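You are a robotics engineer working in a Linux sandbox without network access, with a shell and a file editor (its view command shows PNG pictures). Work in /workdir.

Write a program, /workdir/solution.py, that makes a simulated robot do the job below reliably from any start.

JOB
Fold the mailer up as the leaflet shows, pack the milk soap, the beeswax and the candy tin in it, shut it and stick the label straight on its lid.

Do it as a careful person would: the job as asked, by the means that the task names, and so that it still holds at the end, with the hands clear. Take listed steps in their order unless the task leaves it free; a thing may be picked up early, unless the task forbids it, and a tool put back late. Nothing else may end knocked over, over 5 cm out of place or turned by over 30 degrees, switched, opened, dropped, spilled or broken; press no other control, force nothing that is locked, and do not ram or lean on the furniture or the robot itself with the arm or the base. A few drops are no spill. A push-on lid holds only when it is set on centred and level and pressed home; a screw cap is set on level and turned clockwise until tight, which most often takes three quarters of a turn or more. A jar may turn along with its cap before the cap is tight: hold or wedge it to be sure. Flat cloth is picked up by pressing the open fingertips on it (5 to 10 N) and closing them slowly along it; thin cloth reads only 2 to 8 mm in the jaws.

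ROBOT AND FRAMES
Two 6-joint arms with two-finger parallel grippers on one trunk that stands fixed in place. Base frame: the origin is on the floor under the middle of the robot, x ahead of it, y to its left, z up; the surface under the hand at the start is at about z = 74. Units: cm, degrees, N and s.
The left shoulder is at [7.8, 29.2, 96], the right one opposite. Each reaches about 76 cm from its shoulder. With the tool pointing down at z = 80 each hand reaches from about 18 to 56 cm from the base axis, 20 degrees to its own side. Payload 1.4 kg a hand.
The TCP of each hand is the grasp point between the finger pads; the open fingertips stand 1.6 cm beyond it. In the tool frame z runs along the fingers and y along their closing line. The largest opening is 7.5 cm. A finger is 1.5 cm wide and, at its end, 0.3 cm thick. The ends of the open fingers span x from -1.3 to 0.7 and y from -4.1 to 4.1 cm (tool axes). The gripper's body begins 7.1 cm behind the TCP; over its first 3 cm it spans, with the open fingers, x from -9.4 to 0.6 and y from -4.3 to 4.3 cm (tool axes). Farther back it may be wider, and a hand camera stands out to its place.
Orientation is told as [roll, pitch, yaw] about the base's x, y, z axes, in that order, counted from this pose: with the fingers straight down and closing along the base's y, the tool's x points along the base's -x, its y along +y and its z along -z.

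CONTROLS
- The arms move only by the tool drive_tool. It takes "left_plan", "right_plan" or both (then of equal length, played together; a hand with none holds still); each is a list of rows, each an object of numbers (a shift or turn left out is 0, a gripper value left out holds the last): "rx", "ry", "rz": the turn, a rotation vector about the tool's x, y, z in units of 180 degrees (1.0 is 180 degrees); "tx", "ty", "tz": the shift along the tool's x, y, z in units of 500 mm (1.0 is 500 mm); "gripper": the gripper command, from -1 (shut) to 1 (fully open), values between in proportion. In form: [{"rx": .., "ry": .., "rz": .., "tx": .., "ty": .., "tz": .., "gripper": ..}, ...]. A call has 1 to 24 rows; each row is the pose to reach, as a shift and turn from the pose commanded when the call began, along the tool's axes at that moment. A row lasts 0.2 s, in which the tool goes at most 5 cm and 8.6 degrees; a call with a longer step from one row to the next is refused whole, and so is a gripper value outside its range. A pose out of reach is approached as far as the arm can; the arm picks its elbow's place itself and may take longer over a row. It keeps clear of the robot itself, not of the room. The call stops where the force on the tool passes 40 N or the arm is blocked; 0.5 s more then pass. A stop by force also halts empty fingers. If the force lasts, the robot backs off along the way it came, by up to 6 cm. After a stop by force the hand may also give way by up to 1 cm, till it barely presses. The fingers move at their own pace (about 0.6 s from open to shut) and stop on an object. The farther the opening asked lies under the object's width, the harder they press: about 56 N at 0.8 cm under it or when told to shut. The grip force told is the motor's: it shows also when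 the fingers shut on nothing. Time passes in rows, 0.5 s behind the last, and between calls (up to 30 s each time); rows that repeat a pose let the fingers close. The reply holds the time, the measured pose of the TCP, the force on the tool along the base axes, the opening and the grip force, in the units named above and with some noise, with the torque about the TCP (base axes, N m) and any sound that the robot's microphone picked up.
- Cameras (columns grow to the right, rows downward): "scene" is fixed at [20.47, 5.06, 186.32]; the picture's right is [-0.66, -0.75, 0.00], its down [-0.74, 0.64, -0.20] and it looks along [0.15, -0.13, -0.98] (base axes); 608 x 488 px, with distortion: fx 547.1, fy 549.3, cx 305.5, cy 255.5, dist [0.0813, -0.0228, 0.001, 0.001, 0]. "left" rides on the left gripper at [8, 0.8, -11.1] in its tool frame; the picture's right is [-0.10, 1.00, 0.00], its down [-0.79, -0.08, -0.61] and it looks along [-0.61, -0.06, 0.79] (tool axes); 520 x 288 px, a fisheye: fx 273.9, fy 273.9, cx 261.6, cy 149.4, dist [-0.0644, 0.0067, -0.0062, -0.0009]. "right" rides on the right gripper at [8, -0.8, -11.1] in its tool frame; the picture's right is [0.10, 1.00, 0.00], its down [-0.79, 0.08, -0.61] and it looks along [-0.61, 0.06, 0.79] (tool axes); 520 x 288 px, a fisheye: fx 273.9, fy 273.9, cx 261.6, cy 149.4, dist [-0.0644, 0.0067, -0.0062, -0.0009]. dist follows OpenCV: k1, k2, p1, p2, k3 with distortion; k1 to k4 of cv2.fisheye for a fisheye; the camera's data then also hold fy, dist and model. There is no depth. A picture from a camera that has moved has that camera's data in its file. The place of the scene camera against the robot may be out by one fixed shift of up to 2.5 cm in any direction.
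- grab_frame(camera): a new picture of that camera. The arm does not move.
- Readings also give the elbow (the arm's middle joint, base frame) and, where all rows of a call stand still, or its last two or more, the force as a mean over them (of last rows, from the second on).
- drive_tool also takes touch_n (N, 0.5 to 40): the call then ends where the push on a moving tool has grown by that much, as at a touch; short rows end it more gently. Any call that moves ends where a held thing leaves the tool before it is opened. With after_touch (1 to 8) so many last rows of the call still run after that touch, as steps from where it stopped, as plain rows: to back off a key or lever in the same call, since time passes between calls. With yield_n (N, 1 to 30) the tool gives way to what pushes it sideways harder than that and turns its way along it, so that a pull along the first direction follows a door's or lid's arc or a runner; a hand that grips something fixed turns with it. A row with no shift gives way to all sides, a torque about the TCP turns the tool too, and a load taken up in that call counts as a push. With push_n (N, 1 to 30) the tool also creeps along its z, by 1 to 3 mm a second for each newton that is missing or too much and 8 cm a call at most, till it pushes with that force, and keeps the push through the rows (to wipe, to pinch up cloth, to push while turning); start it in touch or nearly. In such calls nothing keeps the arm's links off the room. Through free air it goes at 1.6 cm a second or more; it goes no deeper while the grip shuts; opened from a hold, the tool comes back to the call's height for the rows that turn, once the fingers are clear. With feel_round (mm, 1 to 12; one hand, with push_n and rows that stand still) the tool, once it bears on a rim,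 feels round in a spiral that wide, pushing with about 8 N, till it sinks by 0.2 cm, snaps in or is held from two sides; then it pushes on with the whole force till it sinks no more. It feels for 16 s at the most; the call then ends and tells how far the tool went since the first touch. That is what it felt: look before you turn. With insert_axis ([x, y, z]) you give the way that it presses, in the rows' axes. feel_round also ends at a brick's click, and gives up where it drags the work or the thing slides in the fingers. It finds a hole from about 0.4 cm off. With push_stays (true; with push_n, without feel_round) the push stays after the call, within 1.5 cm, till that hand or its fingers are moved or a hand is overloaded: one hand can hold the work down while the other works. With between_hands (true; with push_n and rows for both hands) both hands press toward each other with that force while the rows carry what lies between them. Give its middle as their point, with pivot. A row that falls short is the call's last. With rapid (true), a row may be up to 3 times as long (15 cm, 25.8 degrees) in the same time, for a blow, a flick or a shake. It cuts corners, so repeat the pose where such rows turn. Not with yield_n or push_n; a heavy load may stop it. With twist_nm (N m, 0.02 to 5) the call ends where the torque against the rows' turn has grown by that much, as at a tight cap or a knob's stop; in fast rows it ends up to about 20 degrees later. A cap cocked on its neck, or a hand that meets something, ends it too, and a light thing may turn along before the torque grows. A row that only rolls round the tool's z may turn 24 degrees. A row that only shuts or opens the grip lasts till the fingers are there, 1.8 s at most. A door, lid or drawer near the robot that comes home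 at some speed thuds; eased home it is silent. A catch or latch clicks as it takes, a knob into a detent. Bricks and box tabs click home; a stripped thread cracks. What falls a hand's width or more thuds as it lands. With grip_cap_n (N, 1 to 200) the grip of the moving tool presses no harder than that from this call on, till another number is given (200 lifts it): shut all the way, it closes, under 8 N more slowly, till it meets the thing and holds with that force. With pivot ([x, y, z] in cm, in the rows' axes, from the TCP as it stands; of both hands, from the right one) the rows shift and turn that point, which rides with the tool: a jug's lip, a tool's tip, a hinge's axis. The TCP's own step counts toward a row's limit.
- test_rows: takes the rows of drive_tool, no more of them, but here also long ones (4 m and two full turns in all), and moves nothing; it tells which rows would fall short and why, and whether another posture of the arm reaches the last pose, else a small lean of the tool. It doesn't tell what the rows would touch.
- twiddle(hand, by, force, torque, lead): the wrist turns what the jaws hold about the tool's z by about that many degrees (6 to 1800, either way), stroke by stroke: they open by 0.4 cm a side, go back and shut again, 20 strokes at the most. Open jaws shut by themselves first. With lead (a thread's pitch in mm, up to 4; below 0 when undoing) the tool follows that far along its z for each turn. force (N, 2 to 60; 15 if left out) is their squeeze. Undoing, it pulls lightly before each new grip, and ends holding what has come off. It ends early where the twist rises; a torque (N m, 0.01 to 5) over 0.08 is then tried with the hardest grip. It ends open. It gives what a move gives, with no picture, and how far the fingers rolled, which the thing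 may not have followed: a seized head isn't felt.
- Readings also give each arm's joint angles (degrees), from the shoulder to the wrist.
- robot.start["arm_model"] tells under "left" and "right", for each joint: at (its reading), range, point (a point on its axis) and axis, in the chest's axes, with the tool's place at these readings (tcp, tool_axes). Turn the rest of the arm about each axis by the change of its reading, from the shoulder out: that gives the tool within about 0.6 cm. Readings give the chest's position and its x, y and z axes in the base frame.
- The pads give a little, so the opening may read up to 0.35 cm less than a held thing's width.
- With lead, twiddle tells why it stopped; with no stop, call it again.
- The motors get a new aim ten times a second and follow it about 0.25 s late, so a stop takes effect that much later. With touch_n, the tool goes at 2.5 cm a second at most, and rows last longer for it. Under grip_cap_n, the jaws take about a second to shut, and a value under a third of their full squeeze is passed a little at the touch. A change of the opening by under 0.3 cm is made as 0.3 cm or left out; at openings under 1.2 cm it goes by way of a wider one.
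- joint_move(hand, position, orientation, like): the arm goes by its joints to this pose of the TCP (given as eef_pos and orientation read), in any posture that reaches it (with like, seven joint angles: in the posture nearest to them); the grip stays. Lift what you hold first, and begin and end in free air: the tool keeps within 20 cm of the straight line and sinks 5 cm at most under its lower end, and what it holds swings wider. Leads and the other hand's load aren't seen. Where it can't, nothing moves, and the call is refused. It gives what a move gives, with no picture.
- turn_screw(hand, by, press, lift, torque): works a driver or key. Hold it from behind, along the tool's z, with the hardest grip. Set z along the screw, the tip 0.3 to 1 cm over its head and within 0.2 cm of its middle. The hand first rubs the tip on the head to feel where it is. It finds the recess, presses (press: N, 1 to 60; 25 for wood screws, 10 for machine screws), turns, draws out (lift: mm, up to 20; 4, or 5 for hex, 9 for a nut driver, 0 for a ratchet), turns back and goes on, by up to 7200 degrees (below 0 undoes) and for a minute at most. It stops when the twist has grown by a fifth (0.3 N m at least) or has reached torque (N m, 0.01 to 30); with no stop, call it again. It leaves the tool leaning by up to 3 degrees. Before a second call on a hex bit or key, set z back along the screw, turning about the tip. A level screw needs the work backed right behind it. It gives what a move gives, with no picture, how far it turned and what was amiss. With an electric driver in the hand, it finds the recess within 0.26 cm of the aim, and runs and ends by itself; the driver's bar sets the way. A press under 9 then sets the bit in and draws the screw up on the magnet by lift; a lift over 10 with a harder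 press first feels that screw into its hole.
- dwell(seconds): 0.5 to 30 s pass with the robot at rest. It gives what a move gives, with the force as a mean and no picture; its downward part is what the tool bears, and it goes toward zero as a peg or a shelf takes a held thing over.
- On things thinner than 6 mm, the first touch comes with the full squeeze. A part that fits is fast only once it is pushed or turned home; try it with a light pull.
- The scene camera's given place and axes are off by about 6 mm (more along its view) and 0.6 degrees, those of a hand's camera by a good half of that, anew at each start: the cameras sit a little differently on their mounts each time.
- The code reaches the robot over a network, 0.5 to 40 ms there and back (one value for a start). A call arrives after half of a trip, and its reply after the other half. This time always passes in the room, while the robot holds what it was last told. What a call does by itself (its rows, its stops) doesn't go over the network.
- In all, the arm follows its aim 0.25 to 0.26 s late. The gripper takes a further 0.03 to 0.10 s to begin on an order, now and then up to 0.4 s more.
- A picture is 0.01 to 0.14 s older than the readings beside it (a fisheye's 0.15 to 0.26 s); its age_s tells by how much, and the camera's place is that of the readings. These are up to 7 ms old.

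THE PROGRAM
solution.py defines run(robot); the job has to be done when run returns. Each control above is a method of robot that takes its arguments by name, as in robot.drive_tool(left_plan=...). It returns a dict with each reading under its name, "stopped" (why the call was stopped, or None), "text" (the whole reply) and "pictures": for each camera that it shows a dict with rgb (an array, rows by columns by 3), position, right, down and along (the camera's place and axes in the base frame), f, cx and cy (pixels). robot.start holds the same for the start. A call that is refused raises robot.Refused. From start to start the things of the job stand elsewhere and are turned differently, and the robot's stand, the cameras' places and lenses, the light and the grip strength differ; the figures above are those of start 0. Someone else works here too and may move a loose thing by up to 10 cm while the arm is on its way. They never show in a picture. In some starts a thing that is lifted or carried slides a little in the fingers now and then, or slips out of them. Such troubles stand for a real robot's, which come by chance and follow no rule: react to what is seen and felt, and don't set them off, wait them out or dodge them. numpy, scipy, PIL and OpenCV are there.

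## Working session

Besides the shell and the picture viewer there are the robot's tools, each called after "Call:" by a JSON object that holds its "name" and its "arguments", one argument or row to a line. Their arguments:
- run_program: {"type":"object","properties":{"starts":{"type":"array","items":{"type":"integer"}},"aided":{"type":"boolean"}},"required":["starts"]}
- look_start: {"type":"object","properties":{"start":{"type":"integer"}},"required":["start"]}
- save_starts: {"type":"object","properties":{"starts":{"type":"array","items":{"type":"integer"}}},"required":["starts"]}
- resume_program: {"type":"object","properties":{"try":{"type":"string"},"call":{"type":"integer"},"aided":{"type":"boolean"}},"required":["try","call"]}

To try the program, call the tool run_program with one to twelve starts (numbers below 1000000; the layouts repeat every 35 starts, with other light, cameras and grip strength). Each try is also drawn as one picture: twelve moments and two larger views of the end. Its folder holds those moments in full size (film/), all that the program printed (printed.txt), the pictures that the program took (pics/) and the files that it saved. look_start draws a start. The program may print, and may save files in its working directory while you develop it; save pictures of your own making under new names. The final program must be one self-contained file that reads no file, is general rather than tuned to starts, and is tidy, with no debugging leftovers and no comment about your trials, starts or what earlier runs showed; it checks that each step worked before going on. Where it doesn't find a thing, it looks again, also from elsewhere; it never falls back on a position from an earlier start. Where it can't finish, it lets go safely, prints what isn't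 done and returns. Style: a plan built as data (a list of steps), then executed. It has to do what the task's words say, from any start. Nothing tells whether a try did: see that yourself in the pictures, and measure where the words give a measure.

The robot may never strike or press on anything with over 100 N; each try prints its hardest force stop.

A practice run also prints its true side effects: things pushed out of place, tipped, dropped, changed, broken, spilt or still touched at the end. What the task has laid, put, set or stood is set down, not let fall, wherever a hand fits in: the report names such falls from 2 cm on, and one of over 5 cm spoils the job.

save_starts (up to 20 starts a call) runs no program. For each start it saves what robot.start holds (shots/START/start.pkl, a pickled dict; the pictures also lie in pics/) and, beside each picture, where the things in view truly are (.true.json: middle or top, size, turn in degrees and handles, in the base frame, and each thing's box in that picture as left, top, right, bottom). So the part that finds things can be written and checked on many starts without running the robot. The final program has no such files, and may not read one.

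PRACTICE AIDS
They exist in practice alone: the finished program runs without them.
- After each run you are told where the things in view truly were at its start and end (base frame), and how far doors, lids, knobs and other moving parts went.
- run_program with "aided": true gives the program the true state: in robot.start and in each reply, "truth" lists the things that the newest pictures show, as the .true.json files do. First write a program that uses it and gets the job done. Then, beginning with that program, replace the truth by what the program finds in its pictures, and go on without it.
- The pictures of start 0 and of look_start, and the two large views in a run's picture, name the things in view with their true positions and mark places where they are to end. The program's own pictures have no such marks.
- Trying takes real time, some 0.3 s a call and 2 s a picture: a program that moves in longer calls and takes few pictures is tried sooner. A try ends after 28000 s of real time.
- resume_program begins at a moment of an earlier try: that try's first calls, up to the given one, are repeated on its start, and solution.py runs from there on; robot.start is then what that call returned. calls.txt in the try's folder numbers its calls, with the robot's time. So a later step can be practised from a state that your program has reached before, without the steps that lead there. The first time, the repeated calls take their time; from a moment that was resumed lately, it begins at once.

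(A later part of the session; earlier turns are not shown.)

Call:
{"name": "run_program", "arguments": {
  "starts": [70,71,72,73,74,76,78,79,88,91,92,96]
}}

```text
start 70: the program ran to its end; ended at 1079 s after 485 calls; force stops 0; side effects: none; picture: runs/063_start70/film.png
truly, at the start (base frame, cm): mailer middle [33.0, 0.0, 74.1], turned -77.0 degrees; milk soap middle [46.2, 25.9, 75.0], turned 151.0 degrees; mailer inside top [33.3, 0.1, 74.3], turned -77.0 degrees; beeswax middle [61.9, 18.4, 74.8], turned 33.0 degrees; candy tin middle [34.1, 38.8, 74.9], turned -42.0 degrees; label middle [40.0, -45.0, 81.5], turned -114.0 degrees; mailer front wall middle [24.3, -2.0, 74.1], turned to 0.0 degrees (shut 90.0, open 0.0); mailer right front ear middle [27.0, -13.2, 74.1], turned to -0.0 degrees (shut 90.0, open 0.0); mailer right outer wall middle [35.8, -12.2, 74.1], turned to -0.0 degrees (shut 90.0, open 0.0); mailer right wall top middle [36.6, -15.7, 74.1], turned to 0.0 degrees (shut 90.0, open 0.0); mailer left wall top middle [29.3, 15.8, 74.1], turned to 0.0 degrees (shut 90.0, open 0.0); mailer left inner wall middle [28.5, 19.2, 74.1], turned to 0.0 degrees (shut 90.0, open 0.0); mailer left outer wall middle [30.1, 12.3, 74.1], turned to -0.0 degrees (shut 90.0, open 0.0); mailer left front ear middle [21.8, 9.2, 74.1], turned to -0.0 degrees (shut 90.0, open 0.0); mailer back wall middle [41.6, 2.0, 74.1], turned to -0.0 degrees (shut 90.0, open 0.0); mailer right inner wall middle [37.4, -19.2, 74.1], turned to 0.0 degrees (shut 90.0, open 0.0)
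truly, at the end (base frame, cm): mailer inside top [43.8, -0.5, 74.3], turned -92.0 degrees; candy tin middle [44.4, -0.1, 75.2], turned -83.0 degrees; label middle [43.4, -0.6, 80.6], turned -92.0 degrees; label feeder middle [43.5, -46.5, 77.7], turned -114.0 degrees
truly, parts that move: mailer front wall turns from 90 (shut) to 0 (open) degrees: 0 at the start, 0 to 145.6 on the way, 89.4 at the end; mailer right front ear turns from 90 (shut) to 0 (open) degrees: -0 at the start, -25 to 161 on the way, 89.5 at the end; mailer right outer wall turns from 90 (shut) to 0 (open) degrees: -0 at the start, -0 to 90.4 on the way, 89.6 at the end; mailer right wall top turns from 90 (shut) to 0 (open) degrees: 0 at the start, 0 to 96.6 on the way, 89.1 at the end; mailer left wall top turns from 90 (shut) to 0 (open) degrees: 0 at the start, 0 to 98.2 on the way, 93.2 at the end; mailer left inner wall turns from 90 (shut) to 0 (open) degrees: 0 at the start, 0 to 111.2 on the way, 86.2 at the end; mailer left outer wall turns from 90 (shut) to 0 (open) degrees: -0 at the start, -0 to 90.4 on the way, 89.6 at the end; mailer left front ear turns from 90 (shut) to 0 (open) degrees: -0 at the start, -25 to 160.3 on the way, 89.5 at the end
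The label lies 0.3 cm off the middle of the lid, turned by 0 degrees.
The mailer is folded, packed, shut and labelled.

start 71: the program ran to its end; ended at 1318 s after 581 calls; force stops 0; side effects: none; picture: runs/063_start71/film.png
truly, at the start (base frame, cm): mailer middle [25.2, -2.1, 74.1], turned -76.0 degrees; milk soap middle [49.1, 21.9, 75.0], turned 170.0 degrees; mailer inside top [25.6, -2.0, 74.3], turned -76.0 degrees; beeswax middle [30.3, 29.2, 74.8], turned -46.0 degrees; candy tin middle [56.0, 32.4, 74.9], turned 59.0 degrees; label middle [39.0, -42.4, 81.5], turned -92.0 degrees; mailer left back ear middle [30.9, 11.2, 74.1], turned to 0.0 degrees (shut 90.0, open 0.0); mailer left lid wing middle [39.8, 12.4, 74.1], turned to 0.0 degrees (shut 90.0, open 0.0); mailer left inner wall middle [20.5, 17.0, 74.1], turned to 0.0 degrees (shut 90.0, open 0.0); mailer left wall top middle [21.3, 13.6, 74.1], turned to 0.0 degrees (shut 90.0, open 0.0); mailer right outer wall middle [28.2, -14.3, 74.1], turned to -0.0 degrees (shut 90.0, open 0.0); mailer left outer wall middle [22.2, 10.1, 74.1], turned to -0.0 degrees (shut 90.0, open 0.0); mailer right wall top middle [29.1, -17.8, 74.1], turned to 0.0 degrees (shut 90.0, open 0.0); mailer right front ear middle [19.4, -15.4, 74.1], turned to -0.0 degrees (shut 90.0, open 0.0); mailer right back ear middle [36.5, -11.2, 74.1], turned to 0.0 degrees (shut 90.0, open 0.0); mailer front wall middle [16.6, -4.2, 74.1], turned to -0.0 degrees (shut 90.0, open 0.0)
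truly, at the end (base frame, cm): mailer inside top [43.9, -1.6, 74.3], turned -91.0 degrees; candy tin middle [44.2, -1.3, 75.2], turned 48.0 degrees; label middle [39.0, -42.4, 81.5], turned -92.0 degrees; label feeder middle [42.8, -42.5, 77.7], turned -92.0 degrees
truly, parts that move: mailer left back ear turns from 90 (shut) to 0 (open) degrees: 0 at the start, -26.3 to 171.1 on the way, 89.5 at the end; mailer left lid wing turns from 90 (shut) to 0 (open) degrees: 0 at the start, 0 to 94.7 on the way, 89.1 at the end; mailer left inner wall turns from 90 (shut) to 0 (open) degrees: 0 at the start, 0 to 111 on the way, 88.9 at the end; mailer left wall top turns from 90 (shut) to 0 (open) degrees: 0 at the start, 0 to 98.4 on the way, 90.5 at the end; mailer right outer wall turns from 90 (shut) to 0 (open) degrees: -0 at the start, -0 to 90.4 on the way, 89.6 at the end; mailer left outer wall turns from 90 (shut) to 0 (open) degrees: -0 at the start, -0 to 90.4 on the way, 89.6 at the end; mailer right wall top turns from 90 (shut) to 0 (open) degrees: 0 at the start, 0 to 95.6 on the way, 88.5 at the end; mailer right front ear turns from 90 (shut) to 0 (open) degrees: -0 at the start, -24.9 to 160.7 on the way, 89.5 at the end
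Trouble in "peel the label off": the label has moved
Trouble in "peel the label off": the label has moved
Trouble in "peel the label off": the label has moved
Trouble in "peel the label off": the label has moved
Trouble in "peel the label off": the label has moved
Trouble in "peel the label off": the label has moved
Not done: peel the label off; lay the label on the lid; press the label down

start 72: the program ran to its end; ended at 1096 s after 498 calls; force stops 0; side effects: none; picture: runs/063_start72/film.png
truly, at the start (base frame, cm): mailer middle [38.2, 9.4, 74.1], turned -90.0 degrees; milk soap middle [57.4, 47.5, 75.0], turned 2.0 degrees; mailer inside top [38.6, 9.4, 74.3], turned -90.0 degrees; beeswax middle [51.8, 34.0, 74.8], turned -124.0 degrees; candy tin middle [60.3, 29.4, 74.9], turned -157.0 degrees; label middle [59.2, -28.2, 81.5], turned -94.0 degrees; mailer right front ear middle [29.4, -2.0, 74.1], turned to -0.0 degrees (shut 90.0, open 0.0); mailer front wall middle [29.4, 9.5, 74.1], turned to 0.0 degrees (shut 90.0, open 0.0); mailer right outer wall middle [38.1, -3.2, 74.1], turned to -0.0 degrees (shut 90.0, open 0.0); mailer right wall top middle [38.1, -6.7, 74.1], turned to 0.0 degrees (shut 90.0, open 0.0); mailer right inner wall middle [38.1, -10.3, 74.1], turned to 0.0 degrees (shut 90.0, open 0.0); mailer right back ear middle [46.9, -2.1, 74.1], turned to 0.0 degrees (shut 90.0, open 0.0); mailer left front ear middle [29.5, 21.0, 74.1], turned to -0.0 degrees (shut 90.0, open 0.0); mailer back wall middle [47.1, 9.4, 74.1], turned to -0.0 degrees (shut 90.0, open 0.0); mailer left outer wall middle [38.3, 22.0, 74.1], turned to -0.0 degrees (shut 90.0, open 0.0); mailer left wall top middle [38.3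, 25.6, 74.1], turned to 0.0 degrees (shut 90.0, open 0.0)
truly, at the end (base frame, cm): mailer inside top [44.7, -2.8, 74.3], turned -92.0 degrees; candy tin middle [44.7, -2.4, 75.2], turned -177.0 degrees; label middle [44.5, -3.2, 80.6], turned -92.0 degrees
truly, parts that move: mailer right front ear turns from 90 (shut) to 0 (open) degrees: -0 at the start, -27.4 to 161.1 on the way, 89.5 at the end; mailer front wall turns from 90 (shut) to 0 (open) degrees: 0 at the start, 0 to 146.4 on the way, 89.4 at the end; mailer right outer wall turns from 90 (shut) to 0 (open) degrees: -0 at the start, -0 to 90.4 on the way, 89.6 at the end; mailer right wall top turns from 90 (shut) to 0 (open) degrees: 0 at the start, 0 to 96.9 on the way, 88.9 at the end; mailer right inner wall turns from 90 (shut) to 0 (open) degrees: 0 at the start, 0 to 111.3 on the way, 90.5 at the end; mailer right back ear turns from 90 (shut) to 0 (open) degrees: 0 at the start, -27.9 to 150.2 on the way, 89.5 at the end; mailer left front ear turns from 90 (shut) to 0 (open) degrees: -0 at the start, -27.4 to 160.3 on the way, 89.5 at the end; mailer back wall turns from 90 (shut) to 0 (open) degrees: -0 at the start, -0 to 147 on the way, 90.9 at the end
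Trouble in "pack the candy tin": the candy tin has moved
The label lies 0.3 cm off the middle of the lid, turned by 0 degrees.
The mailer is folded, packed, shut and labelled.

start 73: the program ran to its end; ended at 1099 s after 490 calls; force stops 0; side effects: none; picture: runs/063_start73/film.png
truly, at the start (base frame, cm): mailer middle [45.0, 4.7, 74.1], turned -117.0 degrees; milk soap middle [45.6, 31.6, 75.0], turned -56.0 degrees; mailer inside top [45.3, 4.5, 74.3], turned -117.0 degrees; beeswax middle [64.5, 24.3, 74.8], turned -35.0 degrees; candy tin middle [49.3, 42.9, 74.9], turned 132.0 degrees; label middle [43.3, -34.2, 81.5], turned -103.0 degrees; mailer right front ear middle [32.0, -1.6, 74.1], turned to -0.0 degrees (shut 90.0, open 0.0); mailer right wall top middle [37.7, -9.8, 74.1], turned to 0.0 degrees (shut 90.0, open 0.0); mailer right inner wall middle [36.1, -12.9, 74.1], turned to 0.0 degrees (shut 90.0, open 0.0); mailer right outer wall middle [39.3, -6.6, 74.1], turned to -0.0 degrees (shut 90.0, open 0.0); mailer left front ear middle [42.4, 18.9, 74.1], turned to -0.0 degrees (shut 90.0, open 0.0); mailer front wall middle [37.1, 8.7, 74.1], turned to 0.0 degrees (shut 90.0, open 0.0); mailer left wall top middle [52.3, 19.1, 74.1], turned to 0.0 degrees (shut 90.0, open 0.0); mailer left inner wall middle [53.9, 22.2, 74.1], turned to 0.0 degrees (shut 90.0, open 0.0); mailer left outer wall middle [50.7, 15.9, 74.1], turned to -0.0 degrees (shut 90.0, open 0.0); mailer right back ear middle [47.6, -9.6, 74.1], turned to 0.0 degrees (shut 90.0, open 0.0)
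truly, at the end (base frame, cm): mailer inside top [46.2, -2.0, 74.3], turned -90.0 degrees; candy tin middle [46.7, -1.5, 75.2], turned 123.0 degrees; label middle [45.6, -1.8, 80.6], turned -89.0 degrees; label feeder middle [47.0, -35.0, 77.7], turned -103.0 degrees
truly, parts that move: mailer right front ear turns from 90 (shut) to 0 (open) degrees: -0 at the start, -22.3 to 162.2 on the way, 89.5 at the end; mailer right wall top turns from 90 (shut) to 0 (open) degrees: 0 at the start, 0 to 97.4 on the way, 88.1 at the end; mailer right inner wall turns from 90 (shut) to 0 (open) degrees: 0 at the start, 0 to 111.6 on the way, 91.2 at the end; mailer right outer wall turns from 90 (shut) to 0 (open) degrees: -0 at the start, -0 to 90.4 on the way, 89.6 at the end; mailer left front ear turns from 90 (shut) to 0 (open) degrees: -0 at the start, -22.3 to 161.5 on the way, 89.5 at the end; mailer front wall turns from 90 (shut) to 0 (open) degrees: 0 at the start, 0 to 144.6 on the way, 89.4 at the end; mailer left wall top turns from 90 (shut) to 0 (open) degrees: 0 at the start, 0 to 98.3 on the way, 91.1 at the end; mailer left inner wall turns from 90 (shut) to 0 (open) degrees: 0 at the start, 0 to 111.2 on the way, 88.3 at the end
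The label lies 0.2 cm off the middle of the lid, turned by 1 degrees.
The mailer is folded, packed, shut and labelled.

start 74: the program ran to its end; ended at 1011 s after 473 calls; force stops 0; side effects: none; picture: runs/063_start74/film.png
truly, at the start (base frame, cm): mailer middle [38.6, -10.7, 74.1], turned 32.0 degrees; milk soap middle [49.5, 21.3, 75.0], turned 9.0 degrees; mailer inside top [38.4, -10.4, 74.3], turned 32.0 degrees; beeswax middle [26.1, 28.9, 74.8], turned 72.0 degrees; candy tin middle [55.2, 39.4, 74.9], turned 23.0 degrees; label middle [42.1, -41.4, 81.5], turned -87.0 degrees; mailer left back ear middle [24.2, -9.4, 74.1], turned to 0.0 degrees (shut 90.0, open 0.0); mailer back wall middle [33.9, -3.2, 74.1], turned to -0.0 degrees (shut 90.0, open 0.0); mailer left outer wall middle [27.9, -17.4, 74.1], turned to -0.0 degrees (shut 90.0, open 0.0); mailer left wall top middle [24.8, -19.3, 74.1], turned to 0.0 degrees (shut 90.0, open 0.0); mailer left front ear middle [33.4, -24.2, 74.1], turned to -0.0 degrees (shut 90.0, open 0.0); mailer front wall middle [43.3, -18.3, 74.1], turned to 0.0 degrees (shut 90.0, open 0.0); mailer left inner wall middle [21.8, -21.1, 74.1], turned to 0.0 degrees (shut 90.0, open 0.0); mailer left lid wing middle [20.3, -1.3, 74.1], turned to 0.0 degrees (shut 90.0, open 0.0); mailer lid middle [29.3, 4.3, 74.1], turned to -0.0 degrees (shut 90.0, open 0.0); mailer right back ear middle [43.7, 2.8, 74.1], turned to 0.0 degrees (shut 90.0, open 0.0)
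truly, at the end (base frame, cm): mailer inside top [43.5, -0.5, 74.3], turned -95.0 degrees; candy tin middle [43.2, 0.5, 75.2], turned 7.0 degrees; label middle [43.7, -0.5, 80.6], turned -95.0 degrees; label feeder middle [45.9, -41.3, 77.7], turned -87.0 degrees
truly, parts that move: mailer left back ear turns from 90 (shut) to 0 (open) degrees: 0 at the start, -27.9 to 167.8 on the way, 89.5 at the end; mailer back wall turns from 90 (shut) to 0 (open) degrees: -0 at the start, -0 to 146.9 on the way, 91 at the end; mailer left outer wall turns from 90 (shut) to 0 (open) degrees: -0 at the start, -0 to 90.4 on the way, 89.6 at the end; mailer left wall top turns from 90 (shut) to 0 (open) degrees: 0 at the start, 0 to 98.3 on the way, 92.4 at the end; mailer left front ear turns from 90 (shut) to 0 (open) degrees: -0 at the start, -24.6 to 161.3 on the way, 89.5 at the end; mailer front wall turns from 90 (shut) to 0 (open) degrees: 0 at the start, 0 to 145.4 on the way, 89.4 at the end; mailer left inner wall turns from 90 (shut) to 0 (open) degrees: 0 at the start, 0 to 111 on the way, 87 at the end; mailer left lid wing turns from 90 (shut) to 0 (open) degrees: 0 at the start, -0.6 to 95.7 on the way, 89.1 at the end
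The label lies 0.7 cm off the middle of the lid, turned by 0 degrees.
The mailer is folded, packed, shut and labelled.

start 76: the program ran to its end; ended at 1176 s after 526 calls; force stops 0; side effects: none; picture: runs/063_start76/film.png
truly, at the start (base frame, cm): mailer middle [36.1, 11.7, 74.1], turned -103.0 degrees; milk soap middle [30.9, 32.0, 75.0], turned 23.0 degrees; mailer inside top [36.5, 11.6, 74.3], turned -103.0 degrees; beeswax middle [35.1, 44.0, 74.8], turned -140.0 degrees; candy tin middle [55.5, 27.9, 74.9], turned 148.0 degrees; label middle [44.5, -33.4, 81.5], turned -91.0 degrees; mailer right wall top middle [32.6, -4.1, 74.1], turned to 0.0 degrees (shut 90.0, open 0.0); mailer right front ear middle [25.1, 2.4, 74.1], turned to -0.0 degrees (shut 90.0, open 0.0); mailer right inner wall middle [31.8, -7.6, 74.1], turned to 0.0 degrees (shut 90.0, open 0.0); mailer right outer wall middle [33.4, -0.6, 74.1], turned to -0.0 degrees (shut 90.0, open 0.0); mailer right back ear middle [42.2, -1.4, 74.1], turned to 0.0 degrees (shut 90.0, open 0.0); mailer front wall middle [27.5, 13.6, 74.1], turned to 0.0 degrees (shut 90.0, open 0.0); mailer left front ear middle [30.0, 24.8, 74.1], turned to -0.0 degrees (shut 90.0, open 0.0); mailer back wall middle [44.8, 9.8, 74.1], turned to -0.0 degrees (shut 90.0, open 0.0); mailer left wall top middle [39.6, 27.5, 74.1], turned to 0.0 degrees (shut 90.0, open 0.0); mailer left outer wall middle [38.8, 24.0, 74.1], turned to -0.0 degrees (shut 90.0, open 0.0)
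truly, at the end (base frame, cm): mailer inside top [46.6, -1.8, 74.3], turned -89.0 degrees; candy tin middle [46.6, -1.3, 75.2], turned 147.0 degrees; label middle [46.2, -1.8, 80.6], turned -90.0 degrees; label feeder middle [48.4, -33.5, 77.7], turned -91.0 degrees
truly, parts that move: mailer right wall top turns from 90 (shut) to 0 (open) degrees: 0 at the start, 0 to 97.3 on the way, 88.8 at the end; mailer right front ear turns from 90 (shut) to 0 (open) degrees: -0 at the start, -24.5 to 161.1 on the way, 89.5 at the end; mailer right inner wall turns from 90 (shut) to 0 (open) degrees: 0 at the start, 0 to 111 on the way, 90.6 at the end; mailer right outer wall turns from 90 (shut) to 0 (open) degrees: -0 at the start, -0 to 90.4 on the way, 89.6 at the end; mailer right back ear turns from 90 (shut) to 0 (open) degrees: 0 at the start, -27.9 to 150.8 on the way, 89.5 at the end; mailer front wall turns from 90 (shut) to 0 (open) degrees: 0 at the start, 0 to 145.4 on the way, 89.4 at the end; mailer left front ear turns from 90 (shut) to 0 (open) degrees: -0 at the start, -24.5 to 160.5 on the way, 89.5 at the end; mailer back wall turns from 90 (shut) to 0 (open) degrees: -0 at the start, -0 to 147 on the way, 90.9 at the end
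The label lies 0.1 cm off the middle of the lid, turned by 0 degrees.
The mailer is folded, packed, shut and labelled.

start 78: the program ran to its end; ended at 1406 s after 567 calls; force stops 0; side effects: none; picture: runs/063_start78/film.png
truly, at the start (base frame, cm): mailer middle [43.0, 5.4, 74.1], turned -101.0 degrees; milk soap middle [57.7, 34.1, 75.0], turned -169.0 degrees; mailer inside top [43.3, 5.3, 74.3], turned -101.0 degrees; beeswax middle [46.0, 35.5, 74.8], turned 97.0 degrees; candy tin middle [34.0, 31.3, 74.9], turned 32.0 degrees; label middle [55.6, -36.0, 81.5], turned -79.0 degrees; mailer right front ear middle [32.2, -4.2, 74.1], turned to -0.0 degrees (shut 90.0, open 0.0); mailer right outer wall middle [40.6, -7.0, 74.1], turned to -0.0 degrees (shut 90.0, open 0.0); mailer right wall top middle [39.9, -10.5, 74.1], turned to 0.0 degrees (shut 90.0, open 0.0); mailer left front ear middle [36.5, 18.4, 74.1], turned to -0.0 degrees (shut 90.0, open 0.0); mailer front wall middle [34.2, 7.1, 74.1], turned to 0.0 degrees (shut 90.0, open 0.0); mailer right inner wall middle [39.3, -13.9, 74.1], turned to 0.0 degrees (shut 90.0, open 0.0); mailer left wall top middle [46.0, 21.3, 74.1], turned to 0.0 degrees (shut 90.0, open 0.0); mailer left inner wall middle [46.6, 24.8, 74.1], turned to 0.0 degrees (shut 90.0, open 0.0); mailer left outer wall middle [45.3, 17.8, 74.1], turned to -0.0 degrees (shut 90.0, open 0.0); mailer right back ear middle [49.4, -7.5, 74.1], turned to 0.0 degrees (shut 90.0, open 0.0)
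truly, at the end (base frame, cm): mailer inside top [43.9, 1.0, 74.3], turned -90.0 degrees; candy tin middle [44.4, 1.1, 75.2], turned 84.0 degrees; label middle [43.7, 1.2, 80.6], turned -91.0 degrees
truly, parts that move: mailer right front ear turns from 90 (shut) to 0 (open) degrees: -0 at the start, -22.4 to 161.5 on the way, 89.5 at the end; mailer right outer wall turns from 90 (shut) to 0 (open) degrees: -0 at the start, -0 to 90.4 on the way, 89.6 at the end; mailer right wall top turns from 90 (shut) to 0 (open) degrees: 0 at the start, 0 to 97.8 on the way, 88 at the end; mailer left front ear turns from 90 (shut) to 0 (open) degrees: -0 at the start, -22.4 to 160.8 on the way, 89.5 at the end; mailer front wall turns from 90 (shut) to 0 (open) degrees: 0 at the start, 0 to 144.7 on the way, 89.4 at the end; mailer right inner wall turns from 90 (shut) to 0 (open) degrees: 0 at the start, 0 to 111.4 on the way, 91.4 at the end; mailer left wall top turns from 90 (shut) to 0 (open) degrees: 0 at the start, 0 to 98 on the way, 89.4 at the end; mailer left inner wall turns from 90 (shut) to 0 (open) degrees: 0 at the start, 0 to 111.3 on the way, 90 at the end
Trouble in "turn the blank across the table": the mailer does not get to its place
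The label lies 0.2 cm off the middle of the lid, turned by 0 degrees.
The mailer is folded, packed, shut and labelled.

start 79: the program ran to its end; ended at 1120 s after 516 calls; force stops 0; side effects: none; picture: runs/063_start79/film.png
truly, at the start (base frame, cm): mailer middle [40.0, -8.6, 74.1], turned 52.0 degrees; milk soap middle [27.4, 26.8, 75.0], turned 85.0 degrees; mailer inside top [39.7, -8.4, 74.3], turned 52.0 degrees; beeswax middle [40.3, 38.2, 74.8], turned -150.0 degrees; candy tin middle [51.0, 29.6, 74.9], turned -146.0 degrees; label middle [54.8, -41.5, 81.5], turned -125.0 degrees; mailer right lid wing middle [32.5, 10.6, 74.1], turned to 0.0 degrees (shut 90.0, open 0.0); mailer left back ear middle [26.1, -12.4, 74.1], turned to 0.0 degrees (shut 90.0, open 0.0); mailer left outer wall middle [32.4, -18.6, 74.1], turned to -0.0 degrees (shut 90.0, open 0.0); mailer left wall top middle [30.2, -21.4, 74.1], turned to 0.0 degrees (shut 90.0, open 0.0); mailer back wall middle [33.0, -3.2, 74.1], turned to -0.0 degrees (shut 90.0, open 0.0); mailer left inner wall middle [28.0, -24.2, 74.1], turned to 0.0 degrees (shut 90.0, open 0.0); mailer right back ear middle [40.1, 5.8, 74.1], turned to 0.0 degrees (shut 90.0, open 0.0); mailer lid middle [26.1, 2.2, 74.1], turned to -0.0 degrees (shut 90.0, open 0.0); mailer left front ear middle [40.0, -23.1, 74.1], turned to -0.0 degrees (shut 90.0, open 0.0); mailer tuck flap middle [19.4, 7.3, 74.1], turned to -0.0 degrees (shut 90.0, open 0.0)
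truly, at the end (base frame, cm): mailer inside top [46.3, 1.1, 74.3], turned -91.0 degrees; candy tin middle [46.3, 2.1, 75.2], turned -148.0 degrees; label middle [46.1, 1.2, 80.6], turned -91.0 degrees; label feeder middle [57.8, -43.7, 77.7], turned -125.0 degrees
truly, parts that move: mailer right lid wing turns from 90 (shut) to 0 (open) degrees: 0 at the start, 0 to 94.3 on the way, 89 at the end; mailer left back ear turns from 90 (shut) to 0 (open) degrees: 0 at the start, -27.9 to 163.8 on the way, 89.5 at the end; mailer left outer wall turns from 90 (shut) to 0 (open) degrees: -0 at the start, -0 to 90.4 on the way, 89.6 at the end; mailer left wall top turns from 90 (shut) to 0 (open) degrees: 0 at the start, 0 to 98.1 on the way, 91.7 at the end; mailer back wall turns from 90 (shut) to 0 (open) degrees: -0 at the start, -0 to 146.5 on the way, 90.9 at the end; mailer left inner wall turns from 90 (shut) to 0 (open) degrees: 0 at the start, 0 to 111.4 on the way, 87.7 at the end; mailer right back ear turns from 90 (shut) to 0 (open) degrees: 0 at the start, -27.9 to 150.2 on the way, 89.5 at the end; mailer lid turns from 90 (shut) to 0 (open) degrees: -0 at the start, -3.4 to 91.5 on the way, 91.5 at the end
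Trouble in "pack the beeswax": the left hand is 0.0 cm open
The label lies 0.2 cm off the middle of the lid, turned by 0 degrees.
The mailer is folded, packed, shut and labelled.

start 88: the program ran to its end; ended at 1031 s after 477 calls; force stops 0; side effects: none; picture: runs/063_start88/film.png
truly, at the start (base frame, cm): mailer middle [41.7, -0.3, 74.1], turned 32.0 degrees; milk soap middle [40.3, 37.6, 75.0], turned 151.0 degrees; mailer inside top [41.4, 0.0, 74.3], turned 32.0 degrees; beeswax middle [52.4, 23.0, 74.8], turned 89.0 degrees; candy tin middle [26.5, 44.3, 74.9], turned 143.0 degrees; label middle [34.4, -35.5, 81.5], turned -123.0 degrees; mailer left outer wall middle [31.0, -7.0, 74.1], turned to -0.0 degrees (shut 90.0, open 0.0); mailer left wall top middle [27.9, -8.9, 74.1], turned to 0.0 degrees (shut 90.0, open 0.0); mailer tuck flap middle [27.9, 21.7, 74.1], turned to -0.0 degrees (shut 90.0, open 0.0); mailer left front ear middle [36.6, -13.9, 74.1], turned to -0.0 degrees (shut 90.0, open 0.0); mailer left inner wall middle [24.9, -10.8, 74.1], turned to 0.0 degrees (shut 90.0, open 0.0); mailer left back ear middle [27.3, 1.0, 74.1], turned to 0.0 degrees (shut 90.0, open 0.0); mailer lid middle [32.3, 14.6, 74.1], turned to -0.0 degrees (shut 90.0, open 0.0); mailer right lid wing middle [41.3, 20.3, 74.1], turned to 0.0 degrees (shut 90.0, open 0.0); mailer front wall middle [46.4, -7.9, 74.1], turned to 0.0 degrees (shut 90.0, open 0.0); mailer back wall middle [36.9, 7.2, 74.1], turned to -0.0 degrees (shut 90.0, open 0.0)
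truly, at the end (base frame, cm): mailer inside top [45.3, -0.9, 74.3], turned -91.0 degrees; candy tin middle [46.1, -0.5, 75.2], turned 53.0 degrees; label middle [44.5, -1.0, 80.6], turned -91.0 degrees; label feeder middle [37.6, -37.6, 77.7], turned -123.0 degrees
truly, parts that move: mailer left outer wall turns from 90 (shut) to 0 (open) degrees: -0 at the start, -0 to 90.4 on the way, 89.6 at the end; mailer left wall top turns from 90 (shut) to 0 (open) degrees: 0 at the start, 0 to 98.3 on the way, 90.5 at the end; mailer tuck flap turns from 90 (shut) to 0 (open) degrees: -0 at the start, -1.4 to 125.5 on the way, 88.3 at the end; mailer left front ear turns from 90 (shut) to 0 (open) degrees: -0 at the start, -26.9 to 161.2 on the way, 89.5 at the end; mailer left inner wall turns from 90 (shut) to 0 (open) degrees: 0 at the start, 0 to 111.1 on the way, 88.9 at the end; mailer left back ear turns from 90 (shut) to 0 (open) degrees: 0 at the start, -27.2 to 166.1 on the way, 89.5 at the end; mailer lid turns from 90 (shut) to 0 (open) degrees: -0 at the start, -2.6 to 91.4 on the way, 91.4 at the end; mailer right lid wing turns from 90 (shut) to 0 (open) degrees: 0 at the start, 0 to 95.9 on the way, 89.1 at the end
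Trouble in "peel the label off": the label has moved
Backing off the right hand: right hand out of reach, approached as far as the arm can: row 4 (row 4: the arm would meet the robot's body; short by 0.6 cm and 0.0 degrees)
The label lies 0.3 cm off the middle of the lid, turned by 0 degrees.
The mailer is folded, packed, shut and labelled.

start 91: the program ran to its end; ended at 1092 s after 501 calls; force stops 0; side effects: none; picture: runs/063_start91/film.png
truly, at the start (base frame, cm): mailer middle [46.6, -3.6, 74.1], turned -83.0 degrees; milk soap middle [47.6, 33.5, 75.0], turned 83.0 degrees; mailer inside top [47.0, -3.5, 74.3], turned -83.0 degrees; beeswax middle [49.8, 25.0, 74.8], turned -156.0 degrees; candy tin middle [61.2, 26.2, 74.9], turned -28.0 degrees; label middle [61.7, -30.4, 81.5], turned -122.0 degrees; mailer right inner wall middle [49.1, -23.1, 74.1], turned to 0.0 degrees (shut 90.0, open 0.0); mailer right front ear middle [39.3, -16.1, 74.1], turned to -0.0 degrees (shut 90.0, open 0.0); mailer right wall top middle [48.6, -19.6, 74.1], turned to 0.0 degrees (shut 90.0, open 0.0); mailer right outer wall middle [48.2, -16.1, 74.1], turned to -0.0 degrees (shut 90.0, open 0.0); mailer left inner wall middle [44.1, 16.0, 74.1], turned to 0.0 degrees (shut 90.0, open 0.0)
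truly, at the end (base frame, cm): mailer inside top [45.7, -2.0, 74.3], turned -91.0 degrees; candy tin middle [45.6, -1.0, 75.2], turned -47.0 degrees; label middle [45.3, -2.4, 80.6], turned -92.0 degrees
truly, parts that move: mailer right inner wall turns from 90 (shut) to 0 (open) degrees: 0 at the start, 0 to 111.3 on the way, 90.6 at the end; mailer right front ear turns from 90 (shut) to 0 (open) degrees: -0 at the start, -23.7 to 161.8 on the way, 89.5 at the end; mailer right wall top turns from 90 (shut) to 0 (open) degrees: 0 at the start, 0 to 94.3 on the way, 88.7 at the end; mailer right outer wall turns from 90 (shut) to 0 (open) degrees: -0 at the start, -0 to 90.4 on the way, 89.6 at the end; mailer left inner wall turns from 90 (shut) to 0 (open) degrees: 0 at the start, 0 to 111.2 on the way, 91 at the end; mailer left wall top turns from 90 (shut) to 0 (open) degrees: 0 at the start, 0 to 98.4 on the way, 88.4 at the end; mailer left outer wall turns from 90 (shut) to 0 (open) degrees: -0 at the start, -0 to 90.4 on the way, 89.6 at the end; mailer left front ear turns from 90 (shut) to 0 (open) degrees: -0 at the start, -23.7 to 161.5 on the way, 89.5 at the end
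The label lies 0.4 cm off the middle of the lid, turned by 0 degrees.
The mailer is folded, packed, shut and labelled.

start 92: the program ran to its end; ended at 1044 s after 479 calls; force stops 0; side effects: none; picture: runs/063_start92/film.png
truly, at the start (base frame, cm): mailer middle [53.2, 2.4, 74.1], turned 100.0 degrees; milk soap middle [38.0, 46.3, 75.0], turned 165.0 degrees; mailer inside top [52.8, 2.3, 74.3], turned 100.0 degrees; beeswax middle [37.7, 26.9, 74.8], turned 101.0 degrees; candy tin middle [56.1, 42.0, 74.9], turned 90.0 degrees; label middle [38.4, -33.0, 81.5], turned -66.0 degrees; label feeder middle [41.9, -31.4, 77.7], turned -66.0 degrees; mailer right lid wing middle [34.0, 9.7, 74.1], turned to 0.0 degrees (shut 90.0, open 0.0); mailer right back ear middle [42.6, 12.2, 74.1], turned to 0.0 degrees (shut 90.0, open 0.0); mailer right inner wall middle [49.8, 21.8, 74.1], turned to 0.0 degrees (shut 90.0, open 0.0); mailer right wall top middle [50.4, 18.3, 74.1], turned to 0.0 degrees (shut 90.0, open 0.0); mailer right outer wall middle [51.0, 14.8, 74.1], turned to -0.0 degrees (shut 90.0, open 0.0); mailer lid middle [35.9, -0.7, 74.1], turned to -0.0 degrees (shut 90.0, open 0.0); mailer tuck flap middle [27.6, -2.2, 74.1], turned to -0.0 degrees (shut 90.0, open 0.0); mailer back wall middle [44.5, 0.8, 74.1], turned to -0.0 degrees (shut 90.0, open 0.0); mailer left lid wing middle [37.7, -11.2, 74.1], turned to 0.0 degrees (shut 90.0, open 0.0)
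truly, at the end (base frame, cm): mailer inside top [45.2, -1.5, 74.3], turned -94.0 degrees; candy tin middle [45.6, -1.1, 75.2], turned 74.0 degrees; label middle [44.9, -1.4, 80.6], turned -94.0 degrees; label feeder middle [41.9, -31.4, 77.7], turned -66.0 degrees
truly, parts that move: mailer right lid wing turns from 90 (shut) to 0 (open) degrees: 0 at the start, 0 to 93.4 on the way, 89 at the end; mailer right back ear turns from 90 (shut) to 0 (open) degrees: 0 at the start, -28.1 to 153.9 on the way, 89.5 at the end; mailer right inner wall turns from 90 (shut) to 0 (open) degrees: 0 at the start, 0 to 111 on the way, 90.5 at the end; mailer right wall top turns from 90 (shut) to 0 (open) degrees: 0 at the start, 0 to 97.8 on the way, 88.9 at the end; mailer right outer wall turns from 90 (shut) to 0 (open) degrees: -0 at the start, -0 to 90.4 on the way, 89.6 at the end; mailer lid turns from 90 (shut) to 0 (open) degrees: -0 at the start, -5.1 to 91.5 on the way, 91.5 at the end; mailer tuck flap turns from 90 (shut) to 0 (open) degrees: -0 at the start, -1.4 to 118.8 on the way, 88.1 at the end; mailer back wall turns from 90 (shut) to 0 (open) degrees: -0 at the start, -0 to 147.2 on the way, 90.9 at the end
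The label lies 0.1 cm off the middle of the lid, turned by 0 degrees.
The mailer is folded, packed, shut and labelled.

start 96: the program ran to its end; ended at 1335 s after 576 calls; force stops 0; side effects: none; picture: runs/063_start96/film.png
truly, at the start (base frame, cm): mailer middle [44.8, 2.5, 74.1], turned -100.0 degrees; milk soap middle [60.1, 26.2, 75.0], turned -104.0 degrees; mailer inside top [45.2, 2.4, 74.3], turned -100.0 degrees; beeswax middle [64.6, 44.0, 74.8], turned -61.0 degrees; candy tin middle [74.5, 20.2, 74.9], turned -51.0 degrees; label middle [51.4, -34.4, 81.5], turned -83.0 degrees; mailer right front ear middle [34.2, -7.3, 74.1], turned to -0.0 degrees (shut 90.0, open 0.0); mailer right wall top middle [42.0, -13.4, 74.1], turned to 0.0 degrees (shut 90.0, open 0.0); mailer right outer wall middle [42.6, -9.9, 74.1], turned to -0.0 degrees (shut 90.0, open 0.0); mailer right inner wall middle [41.4, -16.9, 74.1], turned to 0.0 degrees (shut 90.0, open 0.0); mailer front wall middle [36.1, 4.0, 74.1], turned to -0.0 degrees (shut 90.0, open 0.0); mailer right back ear middle [51.4, -10.4, 74.1], turned to 0.0 degrees (shut 90.0, open 0.0); mailer back wall middle [53.6, 0.9, 74.1], turned to -0.0 degrees (shut 90.0, open 0.0); mailer left front ear middle [38.2, 15.3, 74.1], turned to -0.0 degrees (shut 90.0, open 0.0); mailer right lid wing middle [60.4, -11.1, 74.1], turned to 0.0 degrees (shut 90.0, open 0.0); mailer left outer wall middle [47.1, 14.9, 74.1], turned to -0.0 degrees (shut 90.0, open 0.0)
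truly, at the end (base frame, cm): mailer middle [43.8, -0.8, 74.1], turned -93.0 degrees; mailer inside top [44.2, -0.8, 74.3], turned -93.0 degrees; candy tin middle [43.5, 0.2, 75.2], turned -86.0 degrees; label middle [43.7, -0.8, 80.6], turned -93.0 degrees; label feeder middle [55.1, -33.9, 77.7], turned -83.0 degrees
truly, parts that move: mailer right front ear turns from 90 (shut) to 0 (open) degrees: -0 at the start, -25.1 to 161.1 on the way, 89.5 at the end; mailer right wall top turns from 90 (shut) to 0 (open) degrees: 0 at the start, 0 to 93.7 on the way, 89.1 at the end; mailer right outer wall turns from 90 (shut) to 0 (open) degrees: -0 at the start, -0 to 90.4 on the way, 89.6 at the end; mailer right inner wall turns from 90 (shut) to 0 (open) degrees: 0 at the start, 0 to 110.8 on the way, 90.3 at the end; mailer front wall turns from 90 (shut) to 0 (open) degrees: -0 at the start, -0.1 to 145.6 on the way, 89.4 at the end; mailer right back ear turns from 90 (shut) to 0 (open) degrees: 0 at the start, -27.9 to 149.3 on the way, 89.5 at the end; mailer back wall turns from 90 (shut) to 0 (open) degrees: -0 at the start, -0 to 146.9 on the way, 90.9 at the end; mailer left front ear turns from 90 (shut) to 0 (open) degrees: -0 at the start, -25.1 to 161.4 on the way, 89.5 at the end
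Trouble in "turn the blank across the table": the left hand is 0.0 cm open
Trouble in "pack the milk soap": the left hand is 0.0 cm open
The label lies 0.2 cm off the middle of the lid, turned by 0 degrees.
The mailer is folded, packed, shut and labelled.
```

```bash
cd /workdir; tail -50 runs/063_start71/calls.txt | grep -n grab; ls runs/063_start71/pics | grep png | sort -n | tail -22 | tr '\n' ' '; cat > /tmp/i.py <<'E'
import glob,os,cv2,numpy as np
def last(run,n):
    fs=sorted(glob.glob(f'/workdir/runs/{run}/pics/*_scene.png'),key=lambda f:int(os.path.basename(f).split('_')[0])); return fs[-n:]
fs=last('063_start71',5); print(fs)
cv2.imwrite('/workdir/dev/v.jpg',np.concatenate([cv2.imread(f) for f in fs[-3:-1]],1),[1,88])
E
python3 /tmp/i.py
```

```text
1:532 1220.8 s grab_frame
10:541 1237.2 s grab_frame
12:543 1239.1 s grab_frame
15:546 1248.0 s grab_frame
24:555 1264.4 s grab_frame
26:557 1266.3 s grab_frame
29:560 1275.3 s grab_frame
38:569 1292.0 s grab_frame
40:571 1293.9 s grab_frame
43:574 1303.2 s grab_frame
486_scene.png 490_scene.png 533_right.png 535_scene.png 536_scene.png 538_scene.png 541_scene.png 549_scene.png 551_scene.png 554_scene.png 563_scene.png 565_scene.png 568_scene.png 577_scene.png 579_scene.png 582_scene.png 591_scene.png 593_scene.png 596_scene.png 605_scene.png 607_scene.png 610_scene.png ['/workdir/runs/063_start71/pics/593_scene.png', '/workdir/runs/063_start71/pics/596_scene.png', '/workdir/runs/063_start71/pics/605_scene.png', '/workdir/runs/063_start71/pics/607_scene.png', '/workdir/runs/063_start71/pics/610_scene.png']
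```

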